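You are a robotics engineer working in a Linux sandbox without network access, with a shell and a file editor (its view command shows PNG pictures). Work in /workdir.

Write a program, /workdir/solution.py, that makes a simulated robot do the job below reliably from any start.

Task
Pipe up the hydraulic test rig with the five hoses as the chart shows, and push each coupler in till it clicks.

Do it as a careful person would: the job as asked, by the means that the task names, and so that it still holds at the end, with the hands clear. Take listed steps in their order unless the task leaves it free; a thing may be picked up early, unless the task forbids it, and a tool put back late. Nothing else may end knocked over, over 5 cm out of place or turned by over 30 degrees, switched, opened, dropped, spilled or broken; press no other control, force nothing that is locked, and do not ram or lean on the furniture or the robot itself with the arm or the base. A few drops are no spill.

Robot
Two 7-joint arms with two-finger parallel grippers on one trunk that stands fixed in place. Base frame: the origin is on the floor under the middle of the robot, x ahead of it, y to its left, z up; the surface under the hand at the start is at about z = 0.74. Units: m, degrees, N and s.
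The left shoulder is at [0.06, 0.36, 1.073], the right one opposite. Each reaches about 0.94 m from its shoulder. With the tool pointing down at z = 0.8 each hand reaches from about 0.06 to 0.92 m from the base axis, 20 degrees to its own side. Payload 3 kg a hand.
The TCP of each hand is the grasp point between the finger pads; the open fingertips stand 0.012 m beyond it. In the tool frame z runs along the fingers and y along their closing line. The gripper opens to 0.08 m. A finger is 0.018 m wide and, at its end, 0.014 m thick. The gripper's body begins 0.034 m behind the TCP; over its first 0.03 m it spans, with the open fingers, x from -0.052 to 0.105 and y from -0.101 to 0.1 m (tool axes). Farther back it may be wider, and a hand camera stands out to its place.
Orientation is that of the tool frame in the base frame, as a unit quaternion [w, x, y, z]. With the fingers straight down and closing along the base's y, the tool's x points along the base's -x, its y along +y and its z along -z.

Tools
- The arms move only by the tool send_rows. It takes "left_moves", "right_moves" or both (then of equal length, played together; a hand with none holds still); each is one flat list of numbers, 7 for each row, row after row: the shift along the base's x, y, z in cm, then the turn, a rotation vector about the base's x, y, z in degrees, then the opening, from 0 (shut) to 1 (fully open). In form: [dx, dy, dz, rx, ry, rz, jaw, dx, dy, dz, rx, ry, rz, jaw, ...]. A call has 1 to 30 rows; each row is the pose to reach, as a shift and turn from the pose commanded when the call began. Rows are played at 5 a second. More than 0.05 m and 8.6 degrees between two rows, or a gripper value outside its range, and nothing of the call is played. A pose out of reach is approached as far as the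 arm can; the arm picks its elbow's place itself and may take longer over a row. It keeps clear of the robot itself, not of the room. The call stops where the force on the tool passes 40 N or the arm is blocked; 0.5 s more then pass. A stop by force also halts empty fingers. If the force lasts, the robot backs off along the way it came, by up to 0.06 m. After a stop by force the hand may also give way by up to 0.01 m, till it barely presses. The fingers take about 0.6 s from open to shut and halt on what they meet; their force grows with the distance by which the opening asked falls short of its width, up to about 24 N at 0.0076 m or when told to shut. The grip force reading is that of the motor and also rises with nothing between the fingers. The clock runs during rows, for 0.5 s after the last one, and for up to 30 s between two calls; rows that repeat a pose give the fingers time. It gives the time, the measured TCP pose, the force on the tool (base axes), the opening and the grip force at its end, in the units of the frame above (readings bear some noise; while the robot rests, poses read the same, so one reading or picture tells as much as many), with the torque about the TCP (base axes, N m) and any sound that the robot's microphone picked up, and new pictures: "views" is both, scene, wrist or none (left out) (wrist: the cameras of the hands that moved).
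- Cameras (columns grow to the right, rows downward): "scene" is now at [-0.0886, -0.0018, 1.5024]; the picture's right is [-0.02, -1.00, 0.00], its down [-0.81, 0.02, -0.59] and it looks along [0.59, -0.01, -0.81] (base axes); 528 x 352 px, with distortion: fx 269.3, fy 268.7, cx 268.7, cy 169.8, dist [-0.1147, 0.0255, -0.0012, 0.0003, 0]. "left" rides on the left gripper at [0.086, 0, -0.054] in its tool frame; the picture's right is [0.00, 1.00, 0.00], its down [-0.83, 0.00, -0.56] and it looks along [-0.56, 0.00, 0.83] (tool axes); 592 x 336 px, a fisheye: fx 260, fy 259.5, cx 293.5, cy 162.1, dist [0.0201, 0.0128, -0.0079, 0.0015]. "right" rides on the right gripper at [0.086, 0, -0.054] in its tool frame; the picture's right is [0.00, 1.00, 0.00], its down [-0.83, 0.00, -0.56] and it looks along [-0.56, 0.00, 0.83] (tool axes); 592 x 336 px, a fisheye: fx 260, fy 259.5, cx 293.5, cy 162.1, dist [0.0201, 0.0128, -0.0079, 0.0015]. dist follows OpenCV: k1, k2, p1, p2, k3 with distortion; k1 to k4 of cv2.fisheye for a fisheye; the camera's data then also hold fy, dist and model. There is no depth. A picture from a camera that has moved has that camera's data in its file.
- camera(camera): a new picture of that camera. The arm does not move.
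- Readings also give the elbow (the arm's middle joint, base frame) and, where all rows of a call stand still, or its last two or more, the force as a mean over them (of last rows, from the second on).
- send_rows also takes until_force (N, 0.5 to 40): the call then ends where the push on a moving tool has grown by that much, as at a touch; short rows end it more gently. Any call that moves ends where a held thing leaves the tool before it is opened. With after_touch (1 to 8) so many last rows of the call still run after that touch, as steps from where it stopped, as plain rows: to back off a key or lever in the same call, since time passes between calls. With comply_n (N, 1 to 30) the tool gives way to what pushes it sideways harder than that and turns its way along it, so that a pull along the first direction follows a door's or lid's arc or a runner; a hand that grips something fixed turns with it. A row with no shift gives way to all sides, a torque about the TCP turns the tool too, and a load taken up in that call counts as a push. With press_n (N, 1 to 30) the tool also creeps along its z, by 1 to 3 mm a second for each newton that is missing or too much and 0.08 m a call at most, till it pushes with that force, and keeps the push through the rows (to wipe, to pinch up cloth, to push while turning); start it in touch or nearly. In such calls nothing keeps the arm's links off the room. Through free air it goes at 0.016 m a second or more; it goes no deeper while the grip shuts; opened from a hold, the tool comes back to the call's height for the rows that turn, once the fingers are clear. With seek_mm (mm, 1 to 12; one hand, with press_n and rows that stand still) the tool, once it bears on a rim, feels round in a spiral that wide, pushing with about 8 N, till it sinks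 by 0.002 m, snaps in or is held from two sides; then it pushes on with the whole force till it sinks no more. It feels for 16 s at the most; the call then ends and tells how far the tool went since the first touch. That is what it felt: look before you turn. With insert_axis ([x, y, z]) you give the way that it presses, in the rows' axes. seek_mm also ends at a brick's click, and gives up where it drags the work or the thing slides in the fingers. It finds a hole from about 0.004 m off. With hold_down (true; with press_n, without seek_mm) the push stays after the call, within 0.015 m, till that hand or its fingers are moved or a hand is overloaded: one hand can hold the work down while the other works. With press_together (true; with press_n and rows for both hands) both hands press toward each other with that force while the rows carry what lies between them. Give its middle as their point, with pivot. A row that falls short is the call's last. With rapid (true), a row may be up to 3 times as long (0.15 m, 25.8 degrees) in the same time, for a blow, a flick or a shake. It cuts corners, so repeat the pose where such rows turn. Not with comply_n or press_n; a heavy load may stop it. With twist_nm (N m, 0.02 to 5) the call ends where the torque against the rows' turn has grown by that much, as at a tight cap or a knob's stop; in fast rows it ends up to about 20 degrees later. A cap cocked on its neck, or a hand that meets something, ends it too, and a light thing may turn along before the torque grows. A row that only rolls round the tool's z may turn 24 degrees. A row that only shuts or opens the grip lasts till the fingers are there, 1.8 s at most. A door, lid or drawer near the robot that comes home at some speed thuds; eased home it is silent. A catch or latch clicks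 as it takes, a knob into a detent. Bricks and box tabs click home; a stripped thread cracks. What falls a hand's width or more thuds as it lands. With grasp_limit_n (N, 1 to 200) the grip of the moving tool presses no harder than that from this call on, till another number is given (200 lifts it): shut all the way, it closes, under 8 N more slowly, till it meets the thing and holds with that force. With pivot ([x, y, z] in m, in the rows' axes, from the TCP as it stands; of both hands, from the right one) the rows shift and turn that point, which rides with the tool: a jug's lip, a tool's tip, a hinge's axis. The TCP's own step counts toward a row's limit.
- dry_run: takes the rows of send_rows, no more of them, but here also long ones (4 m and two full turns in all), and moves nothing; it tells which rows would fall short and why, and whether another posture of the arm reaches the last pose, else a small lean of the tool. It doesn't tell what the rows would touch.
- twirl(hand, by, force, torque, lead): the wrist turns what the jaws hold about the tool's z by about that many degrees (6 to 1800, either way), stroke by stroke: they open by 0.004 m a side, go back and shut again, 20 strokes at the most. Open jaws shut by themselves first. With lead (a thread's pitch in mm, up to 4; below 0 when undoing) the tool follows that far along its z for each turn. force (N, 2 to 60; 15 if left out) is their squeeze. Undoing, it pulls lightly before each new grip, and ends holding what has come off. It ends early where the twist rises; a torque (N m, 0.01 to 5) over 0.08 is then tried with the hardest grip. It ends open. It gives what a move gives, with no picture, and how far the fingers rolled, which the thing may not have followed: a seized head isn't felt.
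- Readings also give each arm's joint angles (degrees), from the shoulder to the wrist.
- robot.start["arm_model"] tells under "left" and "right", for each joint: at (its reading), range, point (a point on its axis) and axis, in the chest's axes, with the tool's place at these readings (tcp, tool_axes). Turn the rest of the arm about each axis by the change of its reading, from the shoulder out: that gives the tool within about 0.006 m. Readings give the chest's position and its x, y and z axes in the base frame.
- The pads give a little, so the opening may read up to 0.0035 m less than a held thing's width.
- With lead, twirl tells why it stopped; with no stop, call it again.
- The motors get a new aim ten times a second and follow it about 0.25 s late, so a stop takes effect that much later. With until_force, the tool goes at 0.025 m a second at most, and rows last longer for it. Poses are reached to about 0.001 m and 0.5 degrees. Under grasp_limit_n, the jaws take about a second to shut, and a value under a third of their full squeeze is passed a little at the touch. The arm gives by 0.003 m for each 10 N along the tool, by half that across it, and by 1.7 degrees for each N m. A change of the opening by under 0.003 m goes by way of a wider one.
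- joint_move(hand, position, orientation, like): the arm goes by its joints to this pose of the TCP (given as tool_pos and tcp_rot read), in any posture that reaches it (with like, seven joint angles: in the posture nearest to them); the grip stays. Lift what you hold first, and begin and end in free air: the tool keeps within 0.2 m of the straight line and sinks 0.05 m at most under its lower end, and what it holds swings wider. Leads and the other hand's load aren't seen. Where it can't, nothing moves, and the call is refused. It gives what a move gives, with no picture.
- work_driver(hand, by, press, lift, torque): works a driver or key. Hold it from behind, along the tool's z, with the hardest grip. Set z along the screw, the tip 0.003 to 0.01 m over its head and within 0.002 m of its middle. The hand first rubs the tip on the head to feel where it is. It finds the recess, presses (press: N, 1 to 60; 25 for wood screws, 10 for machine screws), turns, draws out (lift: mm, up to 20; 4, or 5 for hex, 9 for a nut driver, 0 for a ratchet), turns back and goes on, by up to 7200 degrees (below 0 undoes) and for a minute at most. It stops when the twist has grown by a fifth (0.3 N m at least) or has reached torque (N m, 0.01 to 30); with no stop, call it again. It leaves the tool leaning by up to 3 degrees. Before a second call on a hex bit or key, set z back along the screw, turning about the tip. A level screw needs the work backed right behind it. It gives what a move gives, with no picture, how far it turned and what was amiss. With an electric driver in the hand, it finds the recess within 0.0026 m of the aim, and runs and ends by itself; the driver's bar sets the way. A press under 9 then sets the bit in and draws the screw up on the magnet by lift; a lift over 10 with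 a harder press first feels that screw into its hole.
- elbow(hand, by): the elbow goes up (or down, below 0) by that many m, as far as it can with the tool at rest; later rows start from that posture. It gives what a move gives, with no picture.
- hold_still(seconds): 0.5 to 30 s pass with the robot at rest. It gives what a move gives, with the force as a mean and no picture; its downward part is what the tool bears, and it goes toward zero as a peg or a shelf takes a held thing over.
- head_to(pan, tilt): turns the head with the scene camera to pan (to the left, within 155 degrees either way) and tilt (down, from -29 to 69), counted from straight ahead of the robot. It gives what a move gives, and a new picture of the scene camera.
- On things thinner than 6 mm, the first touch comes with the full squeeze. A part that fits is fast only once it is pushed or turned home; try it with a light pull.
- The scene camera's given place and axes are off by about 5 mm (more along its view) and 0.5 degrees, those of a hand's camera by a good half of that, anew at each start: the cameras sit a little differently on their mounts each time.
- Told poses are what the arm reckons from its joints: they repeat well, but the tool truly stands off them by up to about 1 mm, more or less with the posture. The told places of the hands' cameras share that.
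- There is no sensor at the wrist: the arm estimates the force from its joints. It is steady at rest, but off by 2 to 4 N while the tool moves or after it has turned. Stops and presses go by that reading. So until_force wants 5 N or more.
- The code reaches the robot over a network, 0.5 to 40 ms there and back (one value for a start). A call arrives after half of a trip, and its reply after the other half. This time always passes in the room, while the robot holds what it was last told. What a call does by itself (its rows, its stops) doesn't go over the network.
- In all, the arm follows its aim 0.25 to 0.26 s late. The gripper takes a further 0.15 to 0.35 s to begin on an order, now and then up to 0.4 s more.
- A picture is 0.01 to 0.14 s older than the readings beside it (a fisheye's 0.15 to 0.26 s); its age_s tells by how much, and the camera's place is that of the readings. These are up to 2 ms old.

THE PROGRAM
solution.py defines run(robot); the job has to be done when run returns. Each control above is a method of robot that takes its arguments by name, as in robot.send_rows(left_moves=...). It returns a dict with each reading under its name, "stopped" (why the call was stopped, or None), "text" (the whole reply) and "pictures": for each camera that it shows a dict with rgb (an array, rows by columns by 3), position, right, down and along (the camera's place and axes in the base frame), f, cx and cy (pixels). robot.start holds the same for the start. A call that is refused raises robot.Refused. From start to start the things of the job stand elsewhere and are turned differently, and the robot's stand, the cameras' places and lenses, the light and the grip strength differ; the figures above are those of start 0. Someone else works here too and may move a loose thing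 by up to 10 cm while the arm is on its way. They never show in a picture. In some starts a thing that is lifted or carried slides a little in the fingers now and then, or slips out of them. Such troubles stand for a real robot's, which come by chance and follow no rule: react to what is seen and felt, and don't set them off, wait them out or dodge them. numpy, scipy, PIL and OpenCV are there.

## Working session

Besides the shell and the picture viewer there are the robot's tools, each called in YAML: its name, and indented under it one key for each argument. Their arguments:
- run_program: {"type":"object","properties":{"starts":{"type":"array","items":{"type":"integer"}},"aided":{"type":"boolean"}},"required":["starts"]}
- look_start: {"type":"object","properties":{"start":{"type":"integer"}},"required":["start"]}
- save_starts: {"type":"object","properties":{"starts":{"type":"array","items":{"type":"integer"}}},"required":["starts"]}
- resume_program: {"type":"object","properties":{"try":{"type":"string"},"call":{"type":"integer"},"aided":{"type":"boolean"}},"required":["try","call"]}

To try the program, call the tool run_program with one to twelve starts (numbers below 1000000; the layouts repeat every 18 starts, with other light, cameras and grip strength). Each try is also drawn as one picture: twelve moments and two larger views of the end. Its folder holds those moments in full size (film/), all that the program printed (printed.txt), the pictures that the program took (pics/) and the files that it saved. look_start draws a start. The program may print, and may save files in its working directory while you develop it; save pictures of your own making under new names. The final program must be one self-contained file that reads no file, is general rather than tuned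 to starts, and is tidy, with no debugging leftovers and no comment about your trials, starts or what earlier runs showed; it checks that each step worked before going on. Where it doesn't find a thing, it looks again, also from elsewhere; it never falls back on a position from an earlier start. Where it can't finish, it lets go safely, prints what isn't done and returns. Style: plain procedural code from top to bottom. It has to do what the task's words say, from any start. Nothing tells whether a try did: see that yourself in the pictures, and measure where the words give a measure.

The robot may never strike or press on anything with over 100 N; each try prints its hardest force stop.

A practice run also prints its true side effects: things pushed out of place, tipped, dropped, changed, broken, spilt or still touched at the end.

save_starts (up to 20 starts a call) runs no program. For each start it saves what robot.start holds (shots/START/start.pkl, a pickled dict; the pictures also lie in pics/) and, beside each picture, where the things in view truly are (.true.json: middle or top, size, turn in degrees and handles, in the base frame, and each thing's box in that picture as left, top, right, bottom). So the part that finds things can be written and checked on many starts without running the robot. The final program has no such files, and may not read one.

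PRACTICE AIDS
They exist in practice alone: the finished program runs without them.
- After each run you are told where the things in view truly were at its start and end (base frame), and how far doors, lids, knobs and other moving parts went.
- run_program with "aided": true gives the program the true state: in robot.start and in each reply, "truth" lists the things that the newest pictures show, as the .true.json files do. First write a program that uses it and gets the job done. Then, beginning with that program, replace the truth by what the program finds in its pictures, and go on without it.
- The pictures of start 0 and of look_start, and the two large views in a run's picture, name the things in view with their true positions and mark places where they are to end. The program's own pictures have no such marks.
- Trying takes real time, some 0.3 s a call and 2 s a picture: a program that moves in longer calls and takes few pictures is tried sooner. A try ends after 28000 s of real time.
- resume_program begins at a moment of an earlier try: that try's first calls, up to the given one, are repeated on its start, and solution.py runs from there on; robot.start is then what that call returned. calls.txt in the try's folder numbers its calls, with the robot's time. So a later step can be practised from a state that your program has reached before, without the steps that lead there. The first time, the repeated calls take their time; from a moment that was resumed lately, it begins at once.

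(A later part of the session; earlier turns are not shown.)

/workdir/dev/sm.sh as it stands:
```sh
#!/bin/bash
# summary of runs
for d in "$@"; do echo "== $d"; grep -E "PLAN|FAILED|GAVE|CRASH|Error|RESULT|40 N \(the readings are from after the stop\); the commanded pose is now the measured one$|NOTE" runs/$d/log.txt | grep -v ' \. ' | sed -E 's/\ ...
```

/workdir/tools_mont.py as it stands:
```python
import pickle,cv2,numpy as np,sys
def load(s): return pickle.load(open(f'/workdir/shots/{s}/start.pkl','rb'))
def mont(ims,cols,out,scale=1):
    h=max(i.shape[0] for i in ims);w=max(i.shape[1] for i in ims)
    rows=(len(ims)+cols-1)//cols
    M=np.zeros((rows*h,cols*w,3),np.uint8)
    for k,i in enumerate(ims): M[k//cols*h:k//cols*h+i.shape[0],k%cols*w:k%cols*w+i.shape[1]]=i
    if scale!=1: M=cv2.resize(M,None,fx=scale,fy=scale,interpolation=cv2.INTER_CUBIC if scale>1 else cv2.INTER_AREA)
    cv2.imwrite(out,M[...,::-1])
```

```bash
cd /workdir && cat src/60_steps.py; cat dev/dbg.py; cat build.sh
```

```text
# ---------------------------------------------------------------- the steps of the job

def touch_down(hand, depth):
    """Lowers the hand till it touches, slowly where the bench should be, by depth below; gives the TCP's height."""
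    way = [shifted(hand, -down * Z)[0] for down in np.arange(depth - 0.003, depth + 0.006, 0.0008)]
    if not move(hand, way, speed=0.012, until_force=6)["stopped"]:
        raise Failed("the fingers did not meet the bench")
    dbg('touch', round(to_rig(world[hand]["p"])[2], 4))
    return to_rig(world[hand]["p"])[2]


def close_look(hand, end):
    """Follows a lying coupler with the hand's camera till the hand stands right over it; gives its place and yaw."""
    colour, p, yaw = end["colour"], end["p"], end["yaw"]
    for _ in range(3):
        glide(hand, [holding(p, yaw, 0.045)], hold=1)
        view = look(hand, 'close_' + colour)
        middle, axes, match = fit_coupler(view, colour, from_rig(p), turn(Z, world["rig_yaw"] + yaw), [10, 10, 0.2, 8, 3, 20])
        before = p, yaw
        p, yaw = at_height(to_rig(middle), AXIS_Z), yaw_of(axes[:, 0]) - world["rig_yaw"]
        if match < 1.2:
            around = bench_map(view, *(before[0][:2, None] + np.arange(-0.075, 0.075, 0.001)))
            near = [other for other in find_ends(around) if other["colour"] == colour]
            p, yaw = (near[0]["p"], near[0]["yaw"]) if near else (p + X, yaw)
        if norm(p - end["p"]) > 0.035 or abs(wrap(yaw - end["yaw"])) > 30 or hand_gap(*holding(p, yaw), GAPE, world["plugged"]) < 0.002:
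            break
        if match >= 1.2 and norm(p - before[0]) < 0.009 and abs(wrap(yaw - before[1])) < 17:
            return p, yaw
    raise Failed(f"the {colour} coupler does not lie where it did")


def pick_up(plan, others):
    """Grips a coupler's sleeve, or the hose at the plan's grip; gives how far ahead of the TCP that is held."""
    hand, end, (p, yaw), exact = plan["hand"], plan["end"], plan["grip"], "port" in plan
    arm = world[hand]
    swing(hand, *holding(p, yaw, OVER), rehearse(hand, plan["q"][None], way_up(p, yaw)[:2])[0][0])
    arm["opening"] = GAPE + np.clip(grip_room(others, p, yaw) - 0.007, 0, 0.008)
    if exact:
        p, yaw = close_look(hand, end)
    glide(hand, [holding(p, yaw, 0.028), holding(p, yaw, 0.016)], speed=0.1)
    if touch_down(hand, 0.016) > GRIP_Z + 0.002:
        raise Failed("the fingers came down on something")
    glide(hand, shifted(hand, 0.0005 * Z), opening=0.0, hold=3)
    if not (0.0105 if exact else 0.001) < arm["width"] < 0.0152:
        glide(hand, [], opening=GAPE, hold=3)
        raise Failed(f"the fingers missed the {end['colour']} hose")
    arm["holds"] = True
    return (from_rig(p) - arm["p"]) @ heading(world["rig_yaw"] + yaw) + 0.0008


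def lay_down(hand):
    """Lowers what the hand holds onto the bench, lets go and rises."""
    move(hand, shifted(hand, (GRIP_Z + 0.003 - to_rig(world[hand]["p"])[2]) * Z), speed=0.025, until_force=7)
    glide(hand, [], opening=GAPE, hold=3)
    glide(hand, shifted(hand, 0.03 * Z), speed=0.06)
    glide(hand, shifted(hand, 0.10 * Z))


def line_up(hand, colour, port, ahead):
    """Looks at the held coupler and its port; gives the tool's pose with the coupler level and its tip at the port's mouth."""
    glide(hand, [before_port(port, 0.05)], speed=0.1, hold=1)
    view = look(hand, 'held_' + colour)
    p, R, match = fit_held(view, colour, ahead)
    ring = find_ring(view, from_rig(PORTS[port]), 0.005)
    dbg('ring', None if ring is None else (1000 * (to_rig(ring) - PORTS[port])).round(1), 'ahead %.4f' % ahead)
    if ring is None:
        ring = from_rig(PORTS[port])
    tip = (p + TIP_END * R[:, 0] - view["tool_p"]) @ view["tool_R"]
    rise = np.degrees(np.arcsin(R[:, 0] @ view["tool_R"] @ tool_axes(0, TILT)[2]))
    for left in range(8) if match > 0.9 else ():
        tool = before_port(port, 0)[1] @ turn(Y, rise - left)
        if hand_gap(ring - tool @ tip + (TIP_END - SLEEVE_END) * heading(world["rig_yaw"]), tool, 0.014) > 0:
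            dbg('rise %.1f left %d' % (rise, left))
            return ring - tool @ tip, tool
    raise Failed(f"the {colour} coupler has slid in the fingers")


def push(hand, goal, force):
    """Moves the TCP slowly toward goal till the force has grown by so much, and eases off; gives the reply."""
    arm = world[hand]
    reply = move(hand, [(goal, arm["aim"][1])], speed=0.012, until_force=force)
    if not reply["stopped"]:
        move(hand, [(arm["p"], arm["aim"][1])])
    return reply


def plug_in(hand, colour, port, ahead):
    """Feels the held coupler into its port, pushes till it clicks, tries it with a light pull and lets go."""
    arm, inward = world[hand], heading(world["rig_yaw"])
    for _ in range(3):
        mouth, tool = line_up(hand, colour, port, ahead)
        glide(hand, [(mouth - 0.012 * inward, tool), (mouth - 0.005 * inward, tool)], speed=0.1)
        reply = move(hand, [], hold=20, press_n=18, seek_mm=4, insert_axis=inward.tolist())
        dbg('depth', (1000 * (arm['p'] - mouth)).round(1), 'snap' in reply["text"], (reply['stopped'] or '')[30:60])
        if "snap" not in reply["text"] and (arm["p"] - mouth) @ inward > 0.003:
            reply = push(hand, arm["p"] + 0.012 * inward, 22)
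            dbg('pushed', (1000 * (arm['p'] - mouth)).round(1), 'snap' in reply["text"])
        if "snap" in reply["text"]:
            break
    else:
        raise Failed(f"the {colour} coupler does not click in {PORT_NAMES[port]}")
    home = arm["aim"]
    held_fast = touched(push(hand, home[0] - 0.007 * inward, 7))
    dbg('pull', held_fast, (1000 * (arm['p'] - home[0])).round(1))
    if not held_fast or (home[0] - arm["p"]) @ inward > 0.003:
        raise Failed(f"the {colour} coupler does not hold in {PORT_NAMES[port]}")
    world["plugged"].add(port)
    move(hand, [home], hold=1)
    glide(hand, [], opening=0.022, hold=3)
    glide(hand, shifted(hand, -0.004 * inward - 0.03 * tool[:, 2]), speed=0.06)
    glide(hand, shifted(hand, -0.04 * inward + 0.11 * Z))


def connect(plan, others):
    ahead = pick_up(plan, others)
    glide(plan["hand"], plan["way"], speed=0.15)
    plug_in(plan["hand"], plan["end"]["colour"], plan["port"], ahead)


def relay(plan, others):
    pick_up(plan, others)
    glide(plan["hand"], plan["way"], speed=0.15)
    lay_down(plan["hand"])


def rake(plan, others):
    hand, way = plan["hand"], plan["way"]
    swing(hand, *way[0], plan["q"])
    glide(hand, way[1:3], opening=0.0, speed=0.12)
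    touch_down(hand, 0.012)
    rise = -0.001 if plan["pressing"] else 0.001
    move(hand, shifted(hand, rise * Z) + shifted(hand, at_height(way[3][0] - way[2][0], rise)), speed=0.025, until_force=15)
    upright = world[hand]["p"] + 0.15 * Z, tool_axes(world["rig_yaw"], TILT)
    glide(hand, shifted(hand, 0.004 * heading(world["rig_yaw"]) + 0.004 * Z) + [upright])


def back_out(plan, others):
    """After a step that failed: lays down what the hand still holds and lifts it clear."""
    hand = plan["hand"]
    arm, inward = world[hand], heading(world["rig_yaw"])
    if arm["holds"] and arm["width"] > 0.0015:
        move(hand, shifted(hand, min(0.0, -0.065 - to_rig(arm["p"])[0]) * inward), speed=0.05)
        move(hand, [(at_height(arm["p"], max(arm["p"][2], TABLE_Z + 0.11)) - 0.03 * inward, arm["R"])], speed=0.1)
        ways = [[holding(p, yaw, 0.08), holding(p, yaw, 0.02)]
                for _, p, yaw in resting_places(others, plan["end"]["colour"], plan["tail"]) if hand in hands_for(p)]
        for way in ways[:12]:
            if rehearse(hand, arm["q"][None], [arm["aim"]] + way)[1][0] < np.inf:
                move(hand, way, speed=0.12)
                break
        lay_down(hand)
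    else:
        move(hand, [(at_height(arm["p"], max(arm["p"][2], TABLE_Z + 0.17)) - 0.01 * inward, arm["R"])], speed=0.12)


def lookout(hand, vantage=0):
    """The poses from which a hand's camera overlooks its half of the bench."""
    x, side, z, tilt = ((-0.08, 0.26, 0.26, -22), (-0.12, 0.17, 0.23, -15), (-0.02, 0.33, 0.32, -25))[vantage]
    return rig_pose(x, side if hand == "left" else -side, z, tilt=tilt)


def parked(hand):
    return rig_pose(-0.10, 0.50 if hand == "left" else -0.45, 0.28, tilt=-10)


def survey(vantage=0):
    """Maps the hoses with both hands' cameras, and checks that the plugged ones are still in their ports."""
    for hand in sorted(HANDS, key=lambda hand: abs(to_rig(world[hand]["p"])[1])):
        swing(hand, *lookout(hand, vantage))
        if world[hand]["opening"] > 0:
            glide(hand, [], opening=0.0, hold=2)
    views = [look(hand, 'over') for hand in HANDS]
    bench = map_hoses(views)
    pulled_out = {port for colour in COLOURS for port in ports_of(colour, True) if hose_at_port(bench, colour, port) < 0.6}
    if pulled_out and vantage == 0:
        dbg('NOTE pulled out', pulled_out)
        world["plugged"] -= pulled_out
        bench = map_hoses(views)
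    dbg('ENDS', *['%s(%.0f,%.0f,%.0f)%.1f' % (e['colour'][:3], *1000 * e['p'][:2], e['yaw'], e['score']) for e in bench['ends']])
    return bench


def locate_rig(robot):
    """Finds the rig with the head's camera, then exactly from its ports with the hands' cameras."""
    p, yaw, score = find_rig(as_view(robot.start["pictures"]["scene"]))
    for pan, tilt in ((0, 52), (0, 40), (25, 50), (-25, 50)):
        if score < 0.68:
            for hand, side in zip(HANDS, (0.36, -0.36)):
                swing(hand, np.array([0.42, side, 1.12]), tool_axes(0))
            p, yaw, score = max((p, yaw, score), find_rig(as_view(robot.head_to(pan=pan, tilt=tilt)["pictures"]["scene"])),
                                key=lambda found: found[2])
    dbg('rig', p, yaw, score)
    if score < 0.5:
        raise Failed("the rig is not to be seen")
    world.update(rig_p=p, rig_yaw=yaw)
    for shift in (0.0, 0.03, -0.03):
        views = []
        for hand in HANDS:
            swing(hand, *lookout(hand))
        p, yaw, _ = find_rig(look("left" if shift else "right", 'rig'), np.r_[world["rig_p"][:2], world["rig_yaw"]])
        dbg('rig', p, yaw, _)
        world.update(rig_p=p, rig_yaw=yaw)
        for hand, sides in zip(HANDS, ((0.2, 0.05), (-0.26, -0.08))):
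            for side in sides:
                glide(hand, [rig_pose(-0.055, side + shift, 0.125, tilt=TILT)], hold=1)
                views.append(look(hand, 'ports'))
            glide(hand, [lookout(hand)])
        if fit_ports(views) >= 4 and fit_ports(views) >= 10:
            return
    raise Failed("the rig's ports are not to be seen")


def look_at_chart():
    for hand, side, tilt in (("right", -0.06, 15), ("left", 0.10, 15), ("right", -0.15, 25), ("left", 0.04, 25)):
        glide(hand, [rig_pose(0.02, side, 0.32, tilt=tilt)], hold=1)
        chart = read_chart(look(hand, 'chart'))
        glide(hand, [lookout(hand)])
        if chart:
            return chart
    raise Failed("the chart cannot be read")


def set_up(robot):
    take_readings(robot.start)
    for hand in HANDS:
        arm = world[hand]
        mount = find_mount(as_view(robot.start["pictures"][hand]), arm["width"])
        arm.update(aim=(arm["p"], arm["R"]), opening=0.08, holds=False, mount=np.zeros(6) if mount is None else mount)
    locate_rig(robot)
    world["chart"] = look_at_chart()


def carry_out(plan, others):
    idle = HANDS[plan["hand"] == "left"]
    world["tried"].append((plan["hand"], *plan["grip"]))
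    dbg('PLAN', _n[0] - 1, plan['step'].__name__, plan['hand'], plan['end']['colour'], plan['end']['p'][:2].round(3), PORT_NAMES[plan['port']] if 'port' in plan else 'at %d,%d,%d%s' % (*1000 * plan['grip'][0][:2], plan['grip'][1], ' press' * plan.get('pressing', 0)), 'far', plan.get('tail', X)[:2].round(3), 'cost %.1f' % plan['cost'])
    try:
        swing(idle, *parked(idle))
        plan["step"](plan, others)
    except Failed as failure:
        dbg('FAILED', failure)
        back_out(plan, others)
    if plan.get("port") in world["plugged"]:
        world["tried"].pop()


def pipe_up():
    """Looks, plans and acts till all ports are plugged; where there is no plan, looks again from elsewhere."""
    vantage = 0
    for _ in range(45):
        bench = survey(vantage)
        plan = plan_next(bench)
        vantage = vantage + 1 if plan["cost"] == np.inf else 0
        if len(world["plugged"]) == len(PORTS) or vantage == 3:
            return
        if vantage == 0:
            carry_out(plan, other_hoses(bench, plan["end"]["colour"]))
    survey()


def run(robot):
    world.update(robot=robot, arm_model=robot.start["arm_model"], chest=np.array(robot.start["chest position"]), left={}, right={},
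                 rig_p=np.array([9.0, 0.0, TABLE_Z]), rig_yaw=0.0, plugged=set(), tried=[])
    try:
        set_up(robot)
        pipe_up()
    except Failed as failure:
        dbg('GAVE UP', failure)
        print("Stopped:", failure)
    missing = [name for port, name in enumerate(PORT_NAMES) if port not in world["plugged"]]
    dbg('RESULT', missing)
    print("Not connected: " + ", ".join(missing) if missing else "All ten couplers are in.")


# ---- development only
import pickle as _pk, time as _time, traceback as _tb
_n = [0]
def dbg(*a):
    with open('log.txt', 'a') as f:
        print('[%.0f c%d]' % (world.get('_t', 0), world.get('_calls', 0)), *a, file=f)
def dbg_save(tag, view, hand, **more):
    _n[0] += 1
    w = {k: v for k, v in world.items() if k not in ('robot', 'views', 'map')}
    _pk.dump(dict(view=dict(view, rgb=view['rgb'].astype(np.uint8)), hand=hand, world=w, **more), open('%03d_%s.pkl' % (_n[0], tag), 'wb'))
    dbg('pic', _n[0], tag, hand)
class Rec:
    def __init__(s, r): s.r = r; s.start = r.start; s.Refused = r.Refused
    def __getattr__(s, name):
        def call(**k):
            r = getattr(s.r, name)(**k)
            world['_t'] = r.get('time_s', world.get('_t', 0)); world['_calls'] = world.get('_calls', 0) + 1
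            if 'truth' in r: world['_truth'] = r['truth']
            if name in ('send_rows', 'joint_move'):
                h = k.get('hand') or ('left' if 'left_moves' in k else 'right')
                extra = [l for l in r['text'].split('\n') if not l.startswith(('left_', 'right_', 'chest', 'head p', 'time_s', 'left joints', 'right joints', 'stop'))]
                p = (1000 * to_rig(r[h + '_tool_pos'])).round(1).tolist() if 'rig_p' in world else r[h + '_tool_pos']
                dbg('   .', name[:5], h[0], p, 'F', r[h + '_force'], 'w', r[h + '_grip_width'], r[h + '_gripper_force'], 'q', *np.round(r[h + '_joint angles']).astype(int).tolist(), ('STOP ' + r['stopped'][:150]) if r['stopped'] else '', *extra)
            return r
        return call
np.set_printoptions(suppress=True, linewidth=200)
_run = run
def run(robot):
    try:
        _run(Rec(robot))
    except Exception:
        dbg('CRASH', _tb.format_exc())

#!/bin/bash
cd /workdir; cat src/*.py $1 dev/dbg.py > solution.py; python3 -m py_compile solution.py; date
```

```bash
cd /workdir && ls runs | tail -8; dev/sm.sh 019_start0 019_start1 019_start5 019_start3 019_start7 019_start8; python3 dev/drape.py 019
```

```text
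017_start1
018_start1
019_start0
019_start1
019_start3
019_start5
019_start7
019_start8
== 019_start0
[23 c21] 7 connect right black [-.178 -.099] TIP far (-.16,-.05) cost 4.4
[65 c44] 11 connect right black [-.161 -.046] C far (-.161,-.046) cost -9.5
[100 c66] 15 rake right red [-.046  .028] at -33,57,0 cost 8.2
[140 c76] 17 relay left green [-.001  .403] at 0,403,-102 far (-.055,.118) cost 9.7
[193 c92] 19 connect right green [-.061  .112] DOWN far (-.2,-.019) cost 2.8
[233 c115] 23 connect right green [-.156 -.007] B far (-.156,-.007) cost -9.6
[272 c137] 27 connect left red [-.129  .038] PUMP far (-.16,-.021) cost 8.7
[332 c160] 31 connect left red [-.16  -.028] P far (-.16,-.028) cost -9.4
[367 c182] 35 connect left blue [-.214  .023] TANK far (-.16,.027) cost 5.1
[406 c205] 39 connect left blue [-.147  .021] T far (-.147,.021) cost -8.9
[440 c227] 43 connect right yellow [-.064 -.422] UP far (-.16,.05) cost 3.9
[482 c252] 47 connect right yellow [-.21   .018] A far (-.21,.018) cost -9.5
[519 c274] RESULT []
== 019_start1
[21 c20] 7 connect left blue [-.217 -.049] TANK far (-.16,.027) cost 5.7
[61 c43] 11 connect left blue [-.141  .023] T far (-.141,.023) cost -9.6
[96 c65] 15 connect right yellow [-.177 -.153] UP far (-.16,.05) cost 3.9
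[145 c88] 19 rake left yellow [-.095  .052] at -91,14,0 cost -3.8
[167 c98] 21 connect right yellow [-.191  .037] A far (-.191,.037) cost -9.5
[184 c106] FAILED the right stop 11 (right hand): the held thing left the tool; the commanded pose is now the measured one
[188 c111] 24 relay left yellow [-.257 -.042] at -230,-64,-29 far (-.014,-.135) cost -3.7
[213 c126] 26 connect right yellow [-.159  .054] A far (-.159,.054) cost -9.6
[254 c148] 30 connect right black [-.132 -.405] TIP far (-.18,-.058) cost 2.5
[296 c172] 34 connect right black [-.164 -.045] C far (-.164,-.045) cost -9.5
[338 c194] 38 relay left red [.067 .389] at 66,388,-111 far (.015,.293) cost 6.6
[378 c210] 40 connect left red [-.166  .058] PUMP far (-.16,-.021) cost 1.7
[417 c233] 44 connect left red [-.153 -.033] P far (-.153,-.033) cost -9.5
[452 c255] 48 relay left green [-.08   .334] at -79,334,-102 far (-.107,.123) cost 6.6
[487 c271] 50 connect right green [-.191 -.143] DOWN far (-.16,.001) cost 2.1
[539 c295] 54 rake right green [-.141  .015] at -121,-5,0 cost -2.7
[561 c305] 56 connect right green [-.182 -.002] B far (-.182,-.002) cost -9.5
[596 c327] RESULT []
== 019_start5
[22 c20] 7 connect left blue [-.203  .026] TANK far (-.2,.049) cost 6.3
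[65 c43] 11 connect left blue [-.203  .042] T far (-.203,.042) cost -9.5
[100 c65] 15 connect left red [-.095  .347] PUMP far (-.16,-.021) cost 5.3
[157 c90] 19 connect left red [-.166 -.028] P far (-.166,-.028) cost -9.5
[197 c112] 23 rake right yellow [-.055 -.021] at -39,-51,0 cost 7.6
[233 c123] 25 connect right yellow [-.185 -.04 ] UP far (-.2,.026) cost 2.3
[274 c146] 29 connect right yellow [-.19   .038] A far (-.19,.038) cost -9.5
[310 c168] 33 connect right black [-.13  -.476] TIP far (-.16,-.05) cost 2.1
[353 c192] 37 relay right black [-.086 -.07 ] at -125,-166,75 far (-.024,-.338) cost -.9
[381 c207] 39 connect right black [-.17  -.055] C far (-.17,-.055) cost -9.5
[430 c229] 43 relay left green [-.024  .353] at -23,353,-122 far (-.127,.089) cost 7.1
[469 c245] 45 connect right green [-.191 -.141] DOWN far (-.16,.001) cost 1.8
[510 c268] 49 connect right green [-.145  .008] B far (-.145,.008) cost -9.6
[545 c290] RESULT []
== 019_start3
[31 c24] 7 connect right yellow [-.195 -.004] UP far (-.22,.01) cost 6.6
[73 c48] 11 relay left yellow [-.187  .041] at -135,-49,-69 far (-.011,-.136) cost -.0
[98 c63] 13 connect right black [-.147 -.513] C far (-.16,-.35) cost 5.8
[140 c86] 17 connect right black [-.164 -.355] TIP far (-.164,-.355) cost -9.1
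[173 c108] 21 connect right green [-.116  .004] B far (-.16,-.259) cost 7.0
[214 c131] 25 rake right green [-.126 -.17 ] at -164,-80,0 cost 5.4
[233 c141] 27 rake left red [-.068  .286] at -46,256,0 cost 6.5
[263 c152] 29 connect left red [-.197  .265] P far (-.16,.227) cost 2.6
[305 c175] 33 connect left red [-.145  .234] PUMP far (-.145,.234) cost -9.5
[345 c197] 37 rake left blue [-.135  .108] at -135,75,0 cost 6.2
[368 c207] 39 connect left blue [-.153  .112] TANK far (-.16,.027) cost 1.6
[409 c230] 43 connect left blue [-.173  .037] T far (-.173,.037) cost -9.5
[443 c252] 47 relay right yellow [-.278 -.192] at -249,-171,32 far (-.018,-.133) cost -3.2
[471 c267] 49 connect right yellow [-.174  .036] A far (-.174,.036) cost -9.5
[506 c289] 53 connect right green [-.185 -.164] DOWN far (-.185,-.164) cost -9.3
[541 c311] RESULT []
== 019_start7
[23 c21] 7 connect right green [-.127 -.084] DOWN far (-.16,.001) cost 5.0
[66 c44] 11 connect right green [-.157 -.007] B far (-.157,-.007) cost -9.6
[101 c66] 15 connect right black [-.211 -.157] TIP far (-.16,-.05) cost 5.3
[119 c74] FAILED the right stop 8 (right hand): the held thing left the tool; the commanded pose is now the measured one
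[124 c79] 18 connect right black [-.091 -.488] TIP far (-.16,-.05) cost 5.6
[173 c104] 22 connect right black [-.184 -.066] C far (-.184,-.066) cost -9.6
[207 c126] 26 connect right yellow [-.118 -.408] UP far (-.2,.026) cost 5.2
[255 c151] 30 connect right yellow [-.185  .036] A far (-.185,.036) cost -9.5
[270 c159] FAILED the right stop 9 (right hand): the held thing left the tool; the commanded pose is now the measured one
[275 c164] 33 connect left yellow [-.191  .026] A far (-.191,.026) cost -8.6
[313 c186] 37 rake left red [-.071  .287] at -50,247,0 cost 7.0
[339 c196] 39 connect left red [-.126  .277] PUMP far (-.16,-.021) cost 1.8
[383 c219] 43 relay left red [-.1   -.014] at -135,40,-66 far (-.017,.157) cost -2.0
[409 c234] 45 connect left red [-.173 -.014] P far (-.173,-.014) cost -9.5
[444 c256] 49 connect left blue [-.183  .082] TANK far (-.16,.027) cost 2.0
[490 c279] 53 connect left blue [-.153  .013] T far (-.153,.013) cost -9.5
[526 c301] RESULT []
== 019_start8
[22 c21] 7 connect right black [-.212 -.002] TIP far (-.16,-.05) cost 4.1
[65 c44] 11 connect right black [-.147 -.057] C far (-.147,-.057) cost -9.6
[101 c66] 15 connect right yellow [-.078 -.426] UP far (-.22,.01) cost 3.9
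[151 c91] 19 connect right yellow [-.163  .035] A far (-.163,.035) cost -9.6
[186 c113] 23 rake left red [-.065  .038] at -48,87,0 cost 7.5
[217 c123] 25 connect left red [-.141  .038] PUMP far (-.16,-.021) cost 7.3
[271 c147] 29 connect left red [-.171 -.017] P far (-.171,-.017) cost -9.2
[308 c169] 33 connect left blue [-.198  .065] TANK far (-.2,.049) cost 6.2
[353 c192] 37 connect left blue [-.208  .041] T far (-.208,.041) cost -8.5
[389 c214] 41 rake right green [-.131  .192] at -141,154,0 press cost 8.5
[414 c224] 43 connect right green [-.19   .188] DOWN far (-.16,.001) cost 1.6
[466 c255] RESULT ['B']
019/0 7 r bla TIP from (-178,-99) plan (-160,-50) held (-158,-40) after (-159,-48)
019/0 19 r gre DOWN from (-61,112) plan (-200,-19) held (-154,-10) after (-156,-9)
019/0 27 l red PUMP from (-129,38) plan (-160,-21) held (-160,-37) after (-160,-31)
019/0 35 l blu TANK from (-214,23) plan (-160,27) held (-144,22) after (-146,22)
019/0 43 r yel UP from (-64,-422) plan (-160,50) held (-223,47) after (-211,21)
019/1 7 l blu TANK from (-217,-49) plan (-160,27) held (-140,25) after (-140,25)
019/1 15 r yel UP from (-177,-153) plan (-160,50) held (-91,54) after (-93,54)
019/1 30 r bla TIP from (-132,-405) plan (-180,-58) held (-161,-41) after (-162,-45)
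019/1 40 l red PUMP from (-166,58) plan (-160,-21) held (-148,-40) after (-152,-36)
019/1 50 r gre DOWN from (-191,-143) plan (-160,1) held (-127,17) after (-140,12)
019/3 7 r yel UP from (-195,-4) plan (-220,10) held (-188,62) after (-185,45)
019/3 13 r bla C from (-147,-513) plan (-160,-350) held (-163,-356) after (-164,-353)
019/3 21 r gre B from (-116,4) plan (-160,-259) held (-121,-163) after (-124,-170)
019/3 29 l red P from (-197,265) plan (-160,227) held (-149,238) after (-143,236)
019/3 39 l blu TANK from (-153,112) plan (-160,27) held (-168,37) after (-171,37)
019/5 7 l blu TANK from (-203,26) plan (-200,49) held (-201,38) after (-203,40)
019/5 15 l red PUMP from (-95,347) plan (-160,-21) held (-166,-39) after (-165,-29)
019/5 25 r yel UP from (-185,-40) plan (-200,26) held (-194,45) after (-192,36)
019/5 33 r bla TIP from (-130,-476) plan (-160,-50) held (-86,-70) after (-86,-70)
019/5 45 r gre DOWN from (-191,-141) plan (-160,1) held (-143,10) after (-145,8)
019/7 7 r gre DOWN from (-127,-84) plan (-160,1) held (-159,-2) after (-155,-3)
019/7 15 r bla TIP from (-211,-157) plan (-160,-50) held (-183,-67) after (-184,-67)
019/7 18 r bla TIP from (-91,-488) plan (-160,-50) held (-183,-67) after (-184,-67)
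019/7 26 r yel UP from (-118,-408) plan (-200,26) held (-183,38) after (-185,37)
019/7 39 l red PUMP from (-126,277) plan (-160,-21) held (-99,-13) after (-100,-14)
019/7 49 l blu TANK from (-183,82) plan (-160,27) held (-149,12) after (-151,13)
019/8 7 r bla TIP from (-212,-2) plan (-160,-50) held (-149,-56) after (-146,-58)
019/8 15 r yel UP from (-78,-426) plan (-220,10) held (-162,33) after (-160,34)
019/8 25 l red PUMP from (-141,38) plan (-160,-21) held (-170,-27) after (-171,-22)
019/8 33 l blu TANK from (-198,65) plan (-200,49) held (-203,37) after (-205,41)
019/8 43 r gre DOWN from (-190,188) plan (-160,1) held (-67,-4) after (-67,-4)
```

```bash
cd /workdir && cat dev/seq.py dev/lib.py dev/drape.py dev/pl.py dev/ed.py; grep -hE "depth|pushed|pull " runs/019_*/log.txt | cut -c1-80 | grep -v "^.*pull True" | awk '{$1="";$2="";print}' | sed 's/[][]//g' | awk '{printf "%s;", $0} END{print ""}' | cut -c1-3500
```

```text
import sys; sys.path.insert(0,'/workdir'); exec(open('/workdir/dev/lib.py').read())
# usage: seq.py rundir [from to [cols]] : top-down colour pictures of all surveys
def top(vs,step=0.002):
    xs=np.arange(0.04,-0.31,-step); ys=np.arange(0.52,-0.58,-step)
    g=np.stack(np.meshgrid(xs,ys,[AXIS_Z],indexing='ij'),-1)[:,:,0]
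    P=[sample(cv2.GaussianBlur(v['rgb'],(0,0),0.6),project(v,from_rig(g))) for v in vs]
    P=[p*190/np.median(p[40:120,200:320],(0,1)) for p in P]
    return u8(np.where((ys>0)[None,:,None],P[0],P[1]))
if __name__=='__main__':
    fs=sorted(glob.glob('runs/%s/*over.pkl'%sys.argv[1])); prs=list(zip(fs[::2],fs[1::2]))
    if len(sys.argv)>2: prs=[p for p in prs if int(sys.argv[2])<=int(os.path.basename(p[0])[:3])<=int(sys.argv[3])]
    mont([label(top([shot(a),shot(b)]),os.path.basename(a)[:3],(3,170)) for a,b in prs],3,'tmp/a.png')
import glob,pickle,json,time,sys,os
for _f in sorted(glob.glob('/workdir/src/*.py')): exec(compile(open(_f).read(),_f,'exec'))
from tools_mont import mont,load
def u8(a): return np.ascontiguousarray(np.clip(a,0,255).astype(np.uint8))
def zoom(a,s): return cv2.resize(u8(a),None,fx=s,fy=s,interpolation=cv2.INTER_CUBIC)
def label(a,t,p=(3,14),c=(255,0,255)): cv2.putText(a,str(t),p,0,0.45,c,1,cv2.LINE_AA); return a
def pk(f): return pickle.load(open(f,'rb'))
np.set_printoptions(suppress=True,linewidth=200)
def dbg(*a):
    if os.environ.get('V'): print(*a)
def dbg_save(*a,**k): pass
def shot(f):
    d=pk(f); world.update(d['world']); world['tried']=world['tried'] if isinstance(world.get('tried'),list) else []; d['view']['rgb']=d['view']['rgb'].astype(np.float32); return d['view']
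def files(run,pat='*'): return [f for f in sorted(glob.glob('/workdir/runs/%03d_*/%s.pkl'%(int(run),pat))) if os.path.getsize(f)>5e5]
PAL=np.array([(40,80,255),(255,30,30),(240,200,0),(20,170,40),(0,0,0)],float)
def draw_bench(b,s=1):
    c=b['cover']; im=255*(1-c.sum(-1,keepdims=True).clip(0,1))+c@PAL
    im=u8(im[::-1,::-1]); H,W=im.shape[:2]; im=zoom(im,s)
    def px(p): q=(np.array(p[:2])-b['corner'])*1000; return (int((W-.5-q[1])*s),int((H-.5-q[0])*s))
    for e in b.get('ends',[]):
        cv2.arrowedLine(im,px(e['p']),px(e['p']+0.04*heading(e['yaw'])),(255,0,255),1,cv2.LINE_AA); label(im,'%s %.1f'%(e['colour'][:3],e['score']),px(e['p']+[0.014,0.02,0]))
        for t in e.get('trail',[]): cv2.circle(im,px(t),1,(0,255,255),-1)
    return im
def draw_fit(v,p,R,s=3,half=(55,65),txt=''):
    c=project(v,p).astype(int); x0,y0=c[0]-half[0],c[1]-half[1]
    im=np.pad(v['rgb'],((200,200),(200,200),(0,0)))[y0+200:y0+200+2*half[1],x0+200:x0+200+2*half[0]]
    im=zoom(255*(im/255)**0.75,s)
    for e in coupler_outline((v['p']-p)@R)[0]:
        for q in project(v,p+e@R.T): cv2.circle(im,tuple((((q-[x0,y0]+.5)*s-.5)*16).astype(int).tolist()),12,(255,0,255),-1,cv2.LINE_AA,4)
    return label(im,txt,c=(0,255,255))
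def state(run,n):
    fs=[glob.glob('/workdir/runs/%s/%03d_*.pkl'%(run,k))[0] for k in (n,n+1)]
    return map_hoses([shot(f) for f in fs])
def end_of(b,c,i=0): return [e for e in b['ends'] if e['colour']==c][i]
def trace(hand,way):
    q=postures_for(hand,*way[0]); Q=[q]; R=[posture_room(hand,q)]
    if len(q)==0: print('no posture'); return
    for a,b in zip(way,way[1:]):
        r=np.full(len(q),99.)
        for p,Rr in poses_along([a,b],.04,15):
            q,l=joints_toward(hand,q,p,Rr,2); r=np.minimum(r,np.where(l<.02,posture_room(hand,q),-1))
        Q.append(q);R.append(r)
    k=np.min(R,0).argmax()
    for q,r in zip(Q,R): print('     ',q[k].round(),r[k].round())
import sys,re; sys.path.insert(0,'/workdir'); exec(open('/workdir/dev/lib.py').read())
for d in sorted(sum([glob.glob('/workdir/runs/%s*'%a) for a in sys.argv[1:]],[])):
    for l in open(d+'/log.txt'):
        m=re.search(r'PLAN (\d+) connect (\w+) (\w+) \[(.*?)\] (\w+) far \[(.*?)\]',l)
        if not m: continue
        n,hand,col=int(m.group(1)),m.group(2),m.group(3)
        fs=[f for f in sorted(glob.glob(d+'/*.pkl')) if int(os.path.basename(f)[:3])>n+1]
        held=[f for f in fs[:5] if 'held_'+col in f]
        if not held: continue
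        shot(held[0])
        if ports_of(col,True): continue
        port=PORTS[PORT_NAMES.index(m.group(5))]
        def tail():
            c=[to_rig(o['centre']) for o in world['_truth'] if o['name']==col+' hose coupler']; c=[p for p in c if norm(p-port)>.1]
            return c[0] if c else None
        t1=tail(); ov=[f for f in fs if 'over' in f and f>held[0]][:2]; t2=None
        for f in ov: shot(f); t2=tail() if tail() is not None else t2
        fm=lambda p:'-' if p is None else '(%d,%d%s)'%(p[0]*1000,p[1]*1000,'' if len(p)<3 or abs(p[2]-.0065)<.004 else ',z%d'%(p[2]*1000))
        A=lambda s:np.array(s.split(),float)
        print(d[14:].replace('_start','/'),n,hand[0],col[:3],m.group(5),'from',fm(A(m.group(4))),'plan',fm(A(m.group(6))),'held',fm(t1),'after',fm(t2) if ports_of(col,True) else 'FAIL')
import sys; sys.path.insert(0,'/workdir'); exec(open('/workdir/dev/lib.py').read())
for a in sys.argv[1:]:
    r,s,n=a.split('/'); b=state('%03d_start%s'%(int(r),s),int(n)); t=time.time()
    world['plugged']-={p for c in COLOURS for p in ports_of(c,True) if hose_at_port(b,c,p)<.5}
    p=plan_next(b)
    print(a,'NONE' if p['cost']==np.inf else (p['step'].__name__,p['hand'],p['end']['colour'],p['grip'][0].round(3),round(p['grip'][1]),p.get('port'),p.get('pressing'),to_rig(p['way'][-1][0]).round(3),round(p['cost'],1)),'%.0fs'%(time.time()-t))
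def sub(f,a,b,n=1):
    import glob
    f=glob.glob('/workdir/src/%s*'%f)[0]
    s=open(f).read(); assert s.count(a)==n,(f,a,s.count(a)); open(f,'w').write(s.replace(a,b))
def fun(f,name,text):
    import glob,re
    f=glob.glob('/workdir/src/%s*'%f)[0]
    s=open(f).read(); a=s.index('\ndef %s('%name)+1
    m=re.search(r'\n\n\n(def |# ---|class )',s[a:]); b=a+m.start()+1 if m else len(s)
    open(f,'w').write(s[:a]+text.strip('\n')+'\n'+s[b:] if text else s[:a]+s[b+2:])
  depth 13.4 0.3 -0.6 True : it sank and bears again, or;  depth 14. -0.7 -1.4 True : it sank and bears again, or;  depth 12.3 -0.4 -0.8 True : it sank and bears again, or;  depth 12.6 -0.1 0.1 True : it sank and bears again, or;  depth 11.8 -0. 0.3 True it sank and bears again, or i;  depth 11.4 -0.3 -0.2 True it sank and bears again, or i;  depth 10.9 -0. 0.1 True it sank and bears again, or i;  depth 10.6 -0.1 -0.1 True it sank and bears again, or i;  depth 10. -0.6 0.  True : it sank and bears again, or;  depth 13.3 -0.3 -0.5 True : it sank and bears again, or;  depth 11.9 0.4 0.1 True it sank and bears again, or i;  depth 12.6 0.6 -1.3 True it sank and bears again, or i;  depth 9.8 0.3 3.8 True : it sank and bears again, or;  depth 10.1 0. 0.4 True : it sank and bears again, or;  depth 10.7 0.8 -0.4 True : it sank and bears again, or;  depth 10.2 0.4 -0.7 True : it sank and bears again, or;  depth 11.4 0.2 -1.1 True it sank and bears again, or i;  depth 10.6 0.3 0.3 True it sank and bears again, or i;  depth 12.4 0.7 -1.2 True : it sank and bears again, or;  depth 11. 0.8 -1.1 True : it sank and bears again, or;  depth 7.6 0.9 0.7 False : it sank and bears again, or;  pushed 11. 1. -1.3 True;  depth 11.3 0.9 -0.5 True : it sank and bears again, or;  depth 10.5 1.6 -1.6 True : it sank and bears again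, or;  depth 12.7 1.2 -1.  True : it sank and bears again, or;  depth 11.3 -0. 0.1 True it sank and bears again, or i;  depth 11.6 -0.1 1.3 True it sank and bears again, or i;  depth 10.9 -0.1 1.7 True it sank and bears again, or i;  depth 10.5 -0.1 0.1 True it sank and bears again, or i;  depth 11.2 0.8 -0.5 True : it sank and bears again, or;  depth 11.8 0.7 -1.  True : it sank and bears again, or;  depth  9.2 -0.1 -0.  True it sank and bears again, or i;  depth  8.6 -0.3 0.1 True it sank and bears again, or i;  depth 10.5 -0.7 3.2 True it sank and bears again, or i;  depth  8.8 -0.1 1.  True it sank and bears again, or i;  depth 10.8 -0.5 -0.1 True : it sank and bears again, or;  depth 11.6 -0.2 -1.1 True : it sank and bears again, or;  depth 10. -0.5 -0.6 True : it sank and bears again, or;  depth 11. -0.4 1.4 True : it sank and bears again, or;  depth  9.4 -0.3 0.2 True : it sank and bears again, or;  depth 11.3 -0.3 -0.4 True : it sank and bears again, or;  depth  9.8 -0.1 0.  True : it sank and bears again, or;  depth 10.7 0.2 -1.1 True : it sank and bears again, or;  depth 10.2 0. 0.3 True : it sank and bears again, or;  depth 11.5 -0.2 -1.2 True : it sank and bears again, or;  depth  9.3 -0.1 0.8 True : it sank and bears again, or;  depth 11.3 0.5 -1.5 True it sank and bears again, or i;  depth 10. -0. -1.1 True it sank and bears again, or i;  depth 10.2 -0.1 0.4 True it sank and bears again, or i;  depth 10. -0.1 1.9 True it sank and bears again, or i;  depth 10.1 0.4 0.5 True it sank and bears again, or i;  depth 12.1 0.7 -1.  True : it sank and bears again, or;  depth 10.8 -0.2 -0.2 True : it sank and bears again, or;  depth 10. -0.3 -0.2 True : it sank and bears again, or;  depth 10.6 -0.1 -0.7 True : it sank and bears again, or;  depth 10.6 0.4 0.8 True it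 sank and bears again, or i;  depth 11.3 0.6 -0.1 True it sank and bears again, or i;  depth 12.5 0.1 0.4 True it sank and bears again, or i;  depth 11.2 0.6 0.2 True it sank and bears again, or i;  depth 11. -0.2 -0.9 True : it sank and bears again, or;
```

```bash
cd /workdir && python3 dev/seq.py 019_start8 39 60; V=1 python3 dev/pl.py 19/8/47; sed -n '/PLAN 43/,$p' runs/019_start8/log.txt | cut -c1-170 | head -50; ls runs/019_start8 | tail -22
```

```text
19/8/47 NONE 1s
[414 c224] PLAN 43 connect right green [-0.19   0.188] DOWN far [-0.16   0.001] cost 1.6
[418 c225]    . joint l [-98.6, 499.0, 279.7] F [1.6, 1.2, 0.6] w 0.0 29.9 q -24 -5 -6 131 -6 63 -27 
[420 c226]    . joint r [-189.2, 181.8, 128.7] F [1.8, -0.8, 1.2] w 0.0 33.3 q 54 40 11 94 -4 38 -25 
[422 c227]    . send_ r [-190.0, 182.8, 58.6] F [2.0, -0.7, 1.3] w 0.033 0.2 q 55 48 10 92 -5 32 -25 
[422 c228] pic 45 close_green right
[422 c228] fit green [-0.3 -1.2  0.  -1.   0.1 -1.5] sharp 2.25 tone 0.94 0.94
[423 c229]    . send_ r [-188.6, 182.1, 29.6] F [1.2, 0.0, 1.9] w 0.033 0.0 q 56 51 9 91 -5 30 -23 
[427 c230]    . send_ r [-188.2, 182.8, 13.4] F [0.2, -0.1, 0.3] w 0.033 0.0 q 56 53 9 90 -5 29 -23 STOP stopped in row 16 (right hand): the force on the tool changed by 
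[427 c230] touch 0.0134
[429 c231]    . send_ r [-188.4, 182.8, 13.9] F [1.1, 0.0, 0.3] w 0.012 44.0 q 56 53 9 90 -5 29 -23 
[434 c232]    . send_ r [-55.2, 111.3, 234.8] F [-1.4, -0.8, -0.1] w 0.012 43.7 q 63 34 -12 86 -2 54 55 
[438 c233]    . send_ r [-65.6, -221.4, 56.2] F [-2.0, -0.2, -1.3] w 0.012 44.5 q 46 23 -14 142 -1 8 34 
[438 c234]    . send_ r [-65.4, -221.3, 56.4] F [-2.1, -0.5, -2.0] w 0.012 43.7 q 46 23 -14 142 -1 8 34 
[438 c235] pic 46 held_green right
[438 c235] fit green [ 0.  -0.   1.5  1.5 -3.9  0.1] sharp 1.80 tone 0.99 0.94
[438 c235] ring [0.  0.2 0.3] ahead 0.0054
[438 c235] rise 6.1 left 0
[440 c236]    . send_ r [-29.6, -221.5, 56.3] F [-2.1, -0.8, -0.5] w 0.012 43.9 q 37 26 -8 133 6 18 24 
[444 c237]    . send_ r [-13.7, -221.0, 56.0] F [-3.3, -1.5, -1.3] w 0.012 44.1 q 36 27 -8 129 6 21 24 STOP stopped in row 19 (right hand): it sank and bears again, or is
[444 c237] depth [11.  -0.2 -0.9] True : it sank and bears again, or 
[445 c238]    . send_ r [-14.1, -221.0, 56.1] F [-0.8, 0.0, 1.0] w 0.012 43.9 q 36 27 -8 129 6 21 24 STOP stopped in row 3 (right hand): the force on the tool changed by 
[445 c238] pull True [-0.4  0.   0.1]
[446 c239]    . send_ r [-14.1, -221.0, 56.1] F [-1.4, 0.3, 0.7] w 0.012 43.7 q 36 27 -8 129 6 21 24 
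[447 c240]    . send_ r [-13.2, -220.8, 56.0] F [-0.1, 0.6, 0.4] w 0.022 0.1 q 36 27 -8 129 6 21 24 
[449 c241]    . send_ r [-19.5, -221.2, 85.4] F [0.4, 0.8, 1.0] w 0.022 0.1 q 37 22 -9 131 5 24 25 
[450 c242]    . send_ r [-59.5, -221.3, 195.9] F [0.9, 1.0, 0.6] w 0.022 0.1 q 40 3 -11 138 -2 36 31 
[451 c243]    . joint r [-80.6, -259.8, 259.9] F [-0.7, 0.2, 0.4] w 0.022 0.1 q 36 3 -13 124 9 74 19 
[453 c244]    . send_ r [-80.5, -259.8, 259.8] F [-0.4, 0.5, 1.1] w 0.0 34.1 q 36 3 -13 124 9 74 19 
[455 c245]    . joint l [-79.4, 260.2, 260.2] F [1.0, 1.3, 1.2] w 0.0 29.9 q -9 -4 8 131 0 75 -1 
[455 c246] pic 47 over left
[455 c247] pic 48 over right
[455 c247] ENDS gre(-72,-5,66)2.4
[458 c248]    . joint r [-120.5, -169.2, 230.0] F [-0.2, 0.4, 1.1] w 0.0 34.0 q 42 3 -6 129 10 61 29 
[460 c249]    . joint l [-120.0, 170.4, 230.6] F [0.1, 1.8, 0.7] w 0.0 29.5 q 9 -11 2 145 4 61 9 
[460 c250] pic 49 over left
[460 c251] pic 50 over right
[460 c251] ENDS gre(-71,-7,66)2.7
[464 c252]    . joint r [-20.3, -330.0, 320.1] F [-0.9, 0.7, 1.4] w 0.0 33.8 q 13 7 0 109 6 89 12 
[466 c253]    . joint l [-19.5, 329.4, 319.7] F [0.6, 0.0, -0.3] w 0.0 30.3 q -1 5 -7 111 -3 88 -7 
[466 c254] pic 51 over left
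[466 c255] pic 52 over right
[466 c255] ENDS gre(-68,-4,63)2.3
[466 c255] RESULT ['B']
038_over.pkl
039_close_blue.pkl
040_held_blue.pkl
041_over.pkl
042_over.pkl
043_over.pkl
044_over.pkl
045_close_green.pkl
046_held_green.pkl
047_over.pkl
048_over.pkl
049_over.pkl
050_over.pkl
051_over.pkl
052_over.pkl
calls.txt
film
film.png
log.txt
pics
printed.txt
solution.py
```

View /workdir/tmp/a.png

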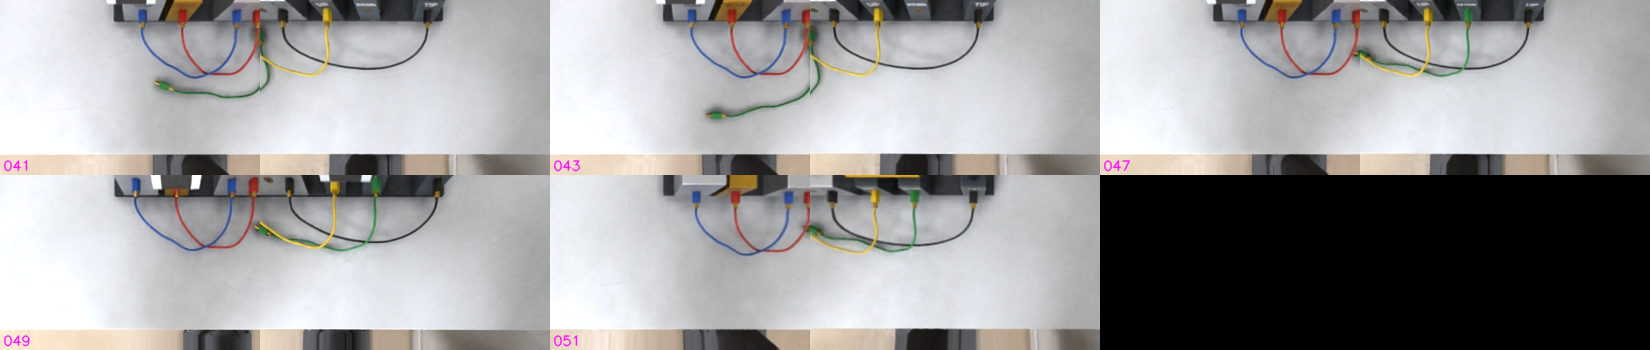

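```bash
cd /workdir && cat > dev/drape2.py <<'EOF'
import sys,re; sys.path.insert(0,'/workdir'); exec(open('/workdir/dev/lib.py').read())
for d in sorted(sum([glob.glob('/workdir/runs/%s*'%a) for a in sys.argv[1:]],[])):
    L=open(d+'/log.txt').read().split('\n')
    for i,l in enumerate(L):
        m=re.search(r'PLAN (\d+) connect (\w+) (\w+) \[(.*?)\] (\w+) far \[(.*?)\]',l)
        if not m or m.group(4)==m.group(6): continue
        n,hand,col=int(m.group(1)),m.group(2),m.group(3)
        before=[x for x in L[:i] if 'ENDS' in x][-1]; after=[x for x in L[i:] if 'ENDS' in x][:1]
        f=lambda x:' '.join(re.findall(col[:3]+r'(\(.*?\))',x))
        A=lambda s:'(%d,%d)'%tuple(1000*np.array(s.split(),float))
        print(d[14:].replace('_start','/'),n,hand[0],col[:3],m.group(5),'grip',A(m.group(4)),'ends',f(before),'plan',A(m.group(6)),'->',f(after[0]) if after else '')
EOF
python3 dev/drape2.py 019; cat dev/res.py
```

```text
019/0 7 r bla TIP grip (-178,-99) ends (-178,-99,81) (-239,-456,-99) plan (-160,-50) -> (-161,-46,96)
019/0 19 r gre DOWN grip (-61,112) ends (-61,112,12) (-187,-102,-66) plan (-200,-19) -> (-156,-7,87)
019/0 27 l red PUMP grip (-129,38) ends (-129,38,-99) (-59,307,75) plan (-160,-21) -> (-160,-28,-105)
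019/0 35 l blu TANK grip (-214,23) ends (-214,23,-93) (-203,324,90) plan (-160,27) -> (-147,21,-87)
019/0 43 r yel UP grip (-64,-422) ends (-64,-422,-75) (-133,-142,102) plan (-160,50) -> (-210,18,117)
019/1 7 l blu TANK grip (-217,-49) ends (-171,243,81) (-217,-49,-99) plan (-160,27) -> (-141,23,-81)
019/1 15 r yel UP grip (-177,-153) ends (-55,-405,-81) (-177,-153,132) plan (-160,50) -> (-95,52,66)
019/1 30 r bla TIP grip (-132,-405) ends (-132,-405,-93) plan (-180,-58) -> (-164,-45,96)
019/1 40 l red PUMP grip (-166,58) ends (-58,140,-30) (-166,58,-54) plan (-160,-21) -> (-153,-33,-105)
019/1 50 r gre DOWN grip (-191,-143) ends (-61,53,0) (-191,-143,-66) plan (-160,1) -> (-141,15,90)
019/3 7 r yel UP grip (-195,-4) ends (-160,-291,-84) (-195,-4,96) plan (-220,10) -> (-187,41,108)
019/3 13 r bla C grip (-147,-513) ends (-147,-513,-90) (-133,-151,-84) plan (-160,-350) -> (-164,-355,-96)
019/3 21 r gre B grip (-116,4) ends (-116,4,-78) (-189,308,105) plan (-160,-259) -> (-126,-170,-33)
019/3 29 l red P grip (-197,265) ends (-197,265,114) (-43,32,-57) plan (-160,227) -> (-145,234,93)
019/3 39 l blu TANK grip (-153,112) ends (-153,112,48) (-152,-145,-45) plan (-160,27) -> (-173,37,-96)
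019/5 7 l blu TANK grip (-203,26) ends (-202,326,93) (-203,26,-93) plan (-200,49) -> (-203,42,-117)
019/5 15 l red PUMP grip (-95,347) ends (-95,347,102) (-32,73,-81) plan (-160,-21) -> (-166,-28,-105)
019/5 25 r yel UP grip (-185,-40) ends (-46,-291,-57) (-185,-40,105) plan (-200,26) -> (-190,38,111)
019/5 33 r bla TIP grip (-130,-476) ends (-182,-116,99) (-130,-476,-84) plan (-160,-50) -> (-86,-70,60)
019/5 45 r gre DOWN grip (-191,-141) ends (-128,79,9) (-191,-141,-51) plan (-160,1) -> (-145,8,87)
019/7 7 r gre DOWN grip (-127,-84) ends (-116,221,87) (-127,-84,-93) plan (-160,1) -> (-157,-7,87)
019/7 15 r bla TIP grip (-211,-157) ends (-86,-498,-72) (-211,-157,111) plan (-160,-50) -> (-91,-488,-69) (-214,-147,108)
019/7 18 r bla TIP grip (-91,-488) ends (-91,-488,-69) (-214,-147,108) plan (-160,-50) -> (-184,-66,93)
019/7 26 r yel UP grip (-118,-408) ends (-118,-408,-105) (-37,-131,75) plan (-200,26) -> (-185,36,102)
019/7 39 l red PUMP grip (-126,277) ends (-126,277,87) (-61,7,-69) plan (-160,-21) -> (-100,-14,-54)
019/7 49 l blu TANK grip (-183,82) ends (-183,82,-90) (-209,382,99) plan (-160,27) -> (-153,13,-99)
019/8 7 r bla TIP grip (-212,-2) ends (-167,-357,-84) (-212,-2,96) plan (-160,-50) -> (-147,-57,84)
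019/8 15 r yel UP grip (-78,-426) ends (-78,-426,-90) (-85,-139,93) plan (-220,10) -> (-163,35,90)
019/8 25 l red PUMP grip (-141,38) ends (-141,38,-108) (-59,303,84) plan (-160,-21) -> (-171,-17,-108)
019/8 33 l blu TANK grip (-198,65) ends (-198,65,-93) (-199,366,93) plan (-200,49) -> (-208,41,-117)
019/8 43 r gre DOWN grip (-190,188) ends (-190,188,90) (-29,-0,6) plan (-160,1) -> (-72,-5,66)

# ---- resume harness
def restore(robot, pat):
    import glob, pickle
    best = None
    for f in glob.glob('/workdir/runs/%s.pkl' % pat):
        d = pickle.load(open(f, 'rb')); w = d['world']
        e = abs(w['_t'] - robot.start['time_s']) + 1000 * sum(norm(w[h]['p'] - robot.start[h + '_tool_pos']) for h in HANDS)
        if best is None or e < best[0]: best = (e, f, d)
    world.update(best[2]['world'], robot=robot)
    dbg('restored', best[:2])
    return best[2]['hand'], best[1][:-4].split('_')[-1]
def true_held(hand, colour):
    v = look(hand, 'probe_' + colour)
    R0 = v['tool_R'] @ tool_axes(0, TILT).T; p0 = v['tool_p'] + R0 @ [0, 0, AXIS_Z - GRIP_Z]
    o = min([o for o in world['_truth'] if o['name'] == colour + ' hose coupler'], key=lambda o: norm(o['centre'] - p0))
    dbg('TRUE in hand', (1000 * (o['centre'] - p0) @ R0).round(1), 'pitch', 90 - o['tilt'], 'rig', (1000 * to_rig(o['centre'])).round(1))
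def true_hose(colour, hand):
    world['robot'].camera(camera='scene')
    dbg('TRUE hand', (1000 * to_rig(world[hand]['p'])).round(), *[((1000 * to_rig(o['centre'])).round(), o.get('tilt')) for o in world['_truth'] if o['name'].startswith(colour) and norm(o['centre'] - world[hand]['p']) > .03])
```

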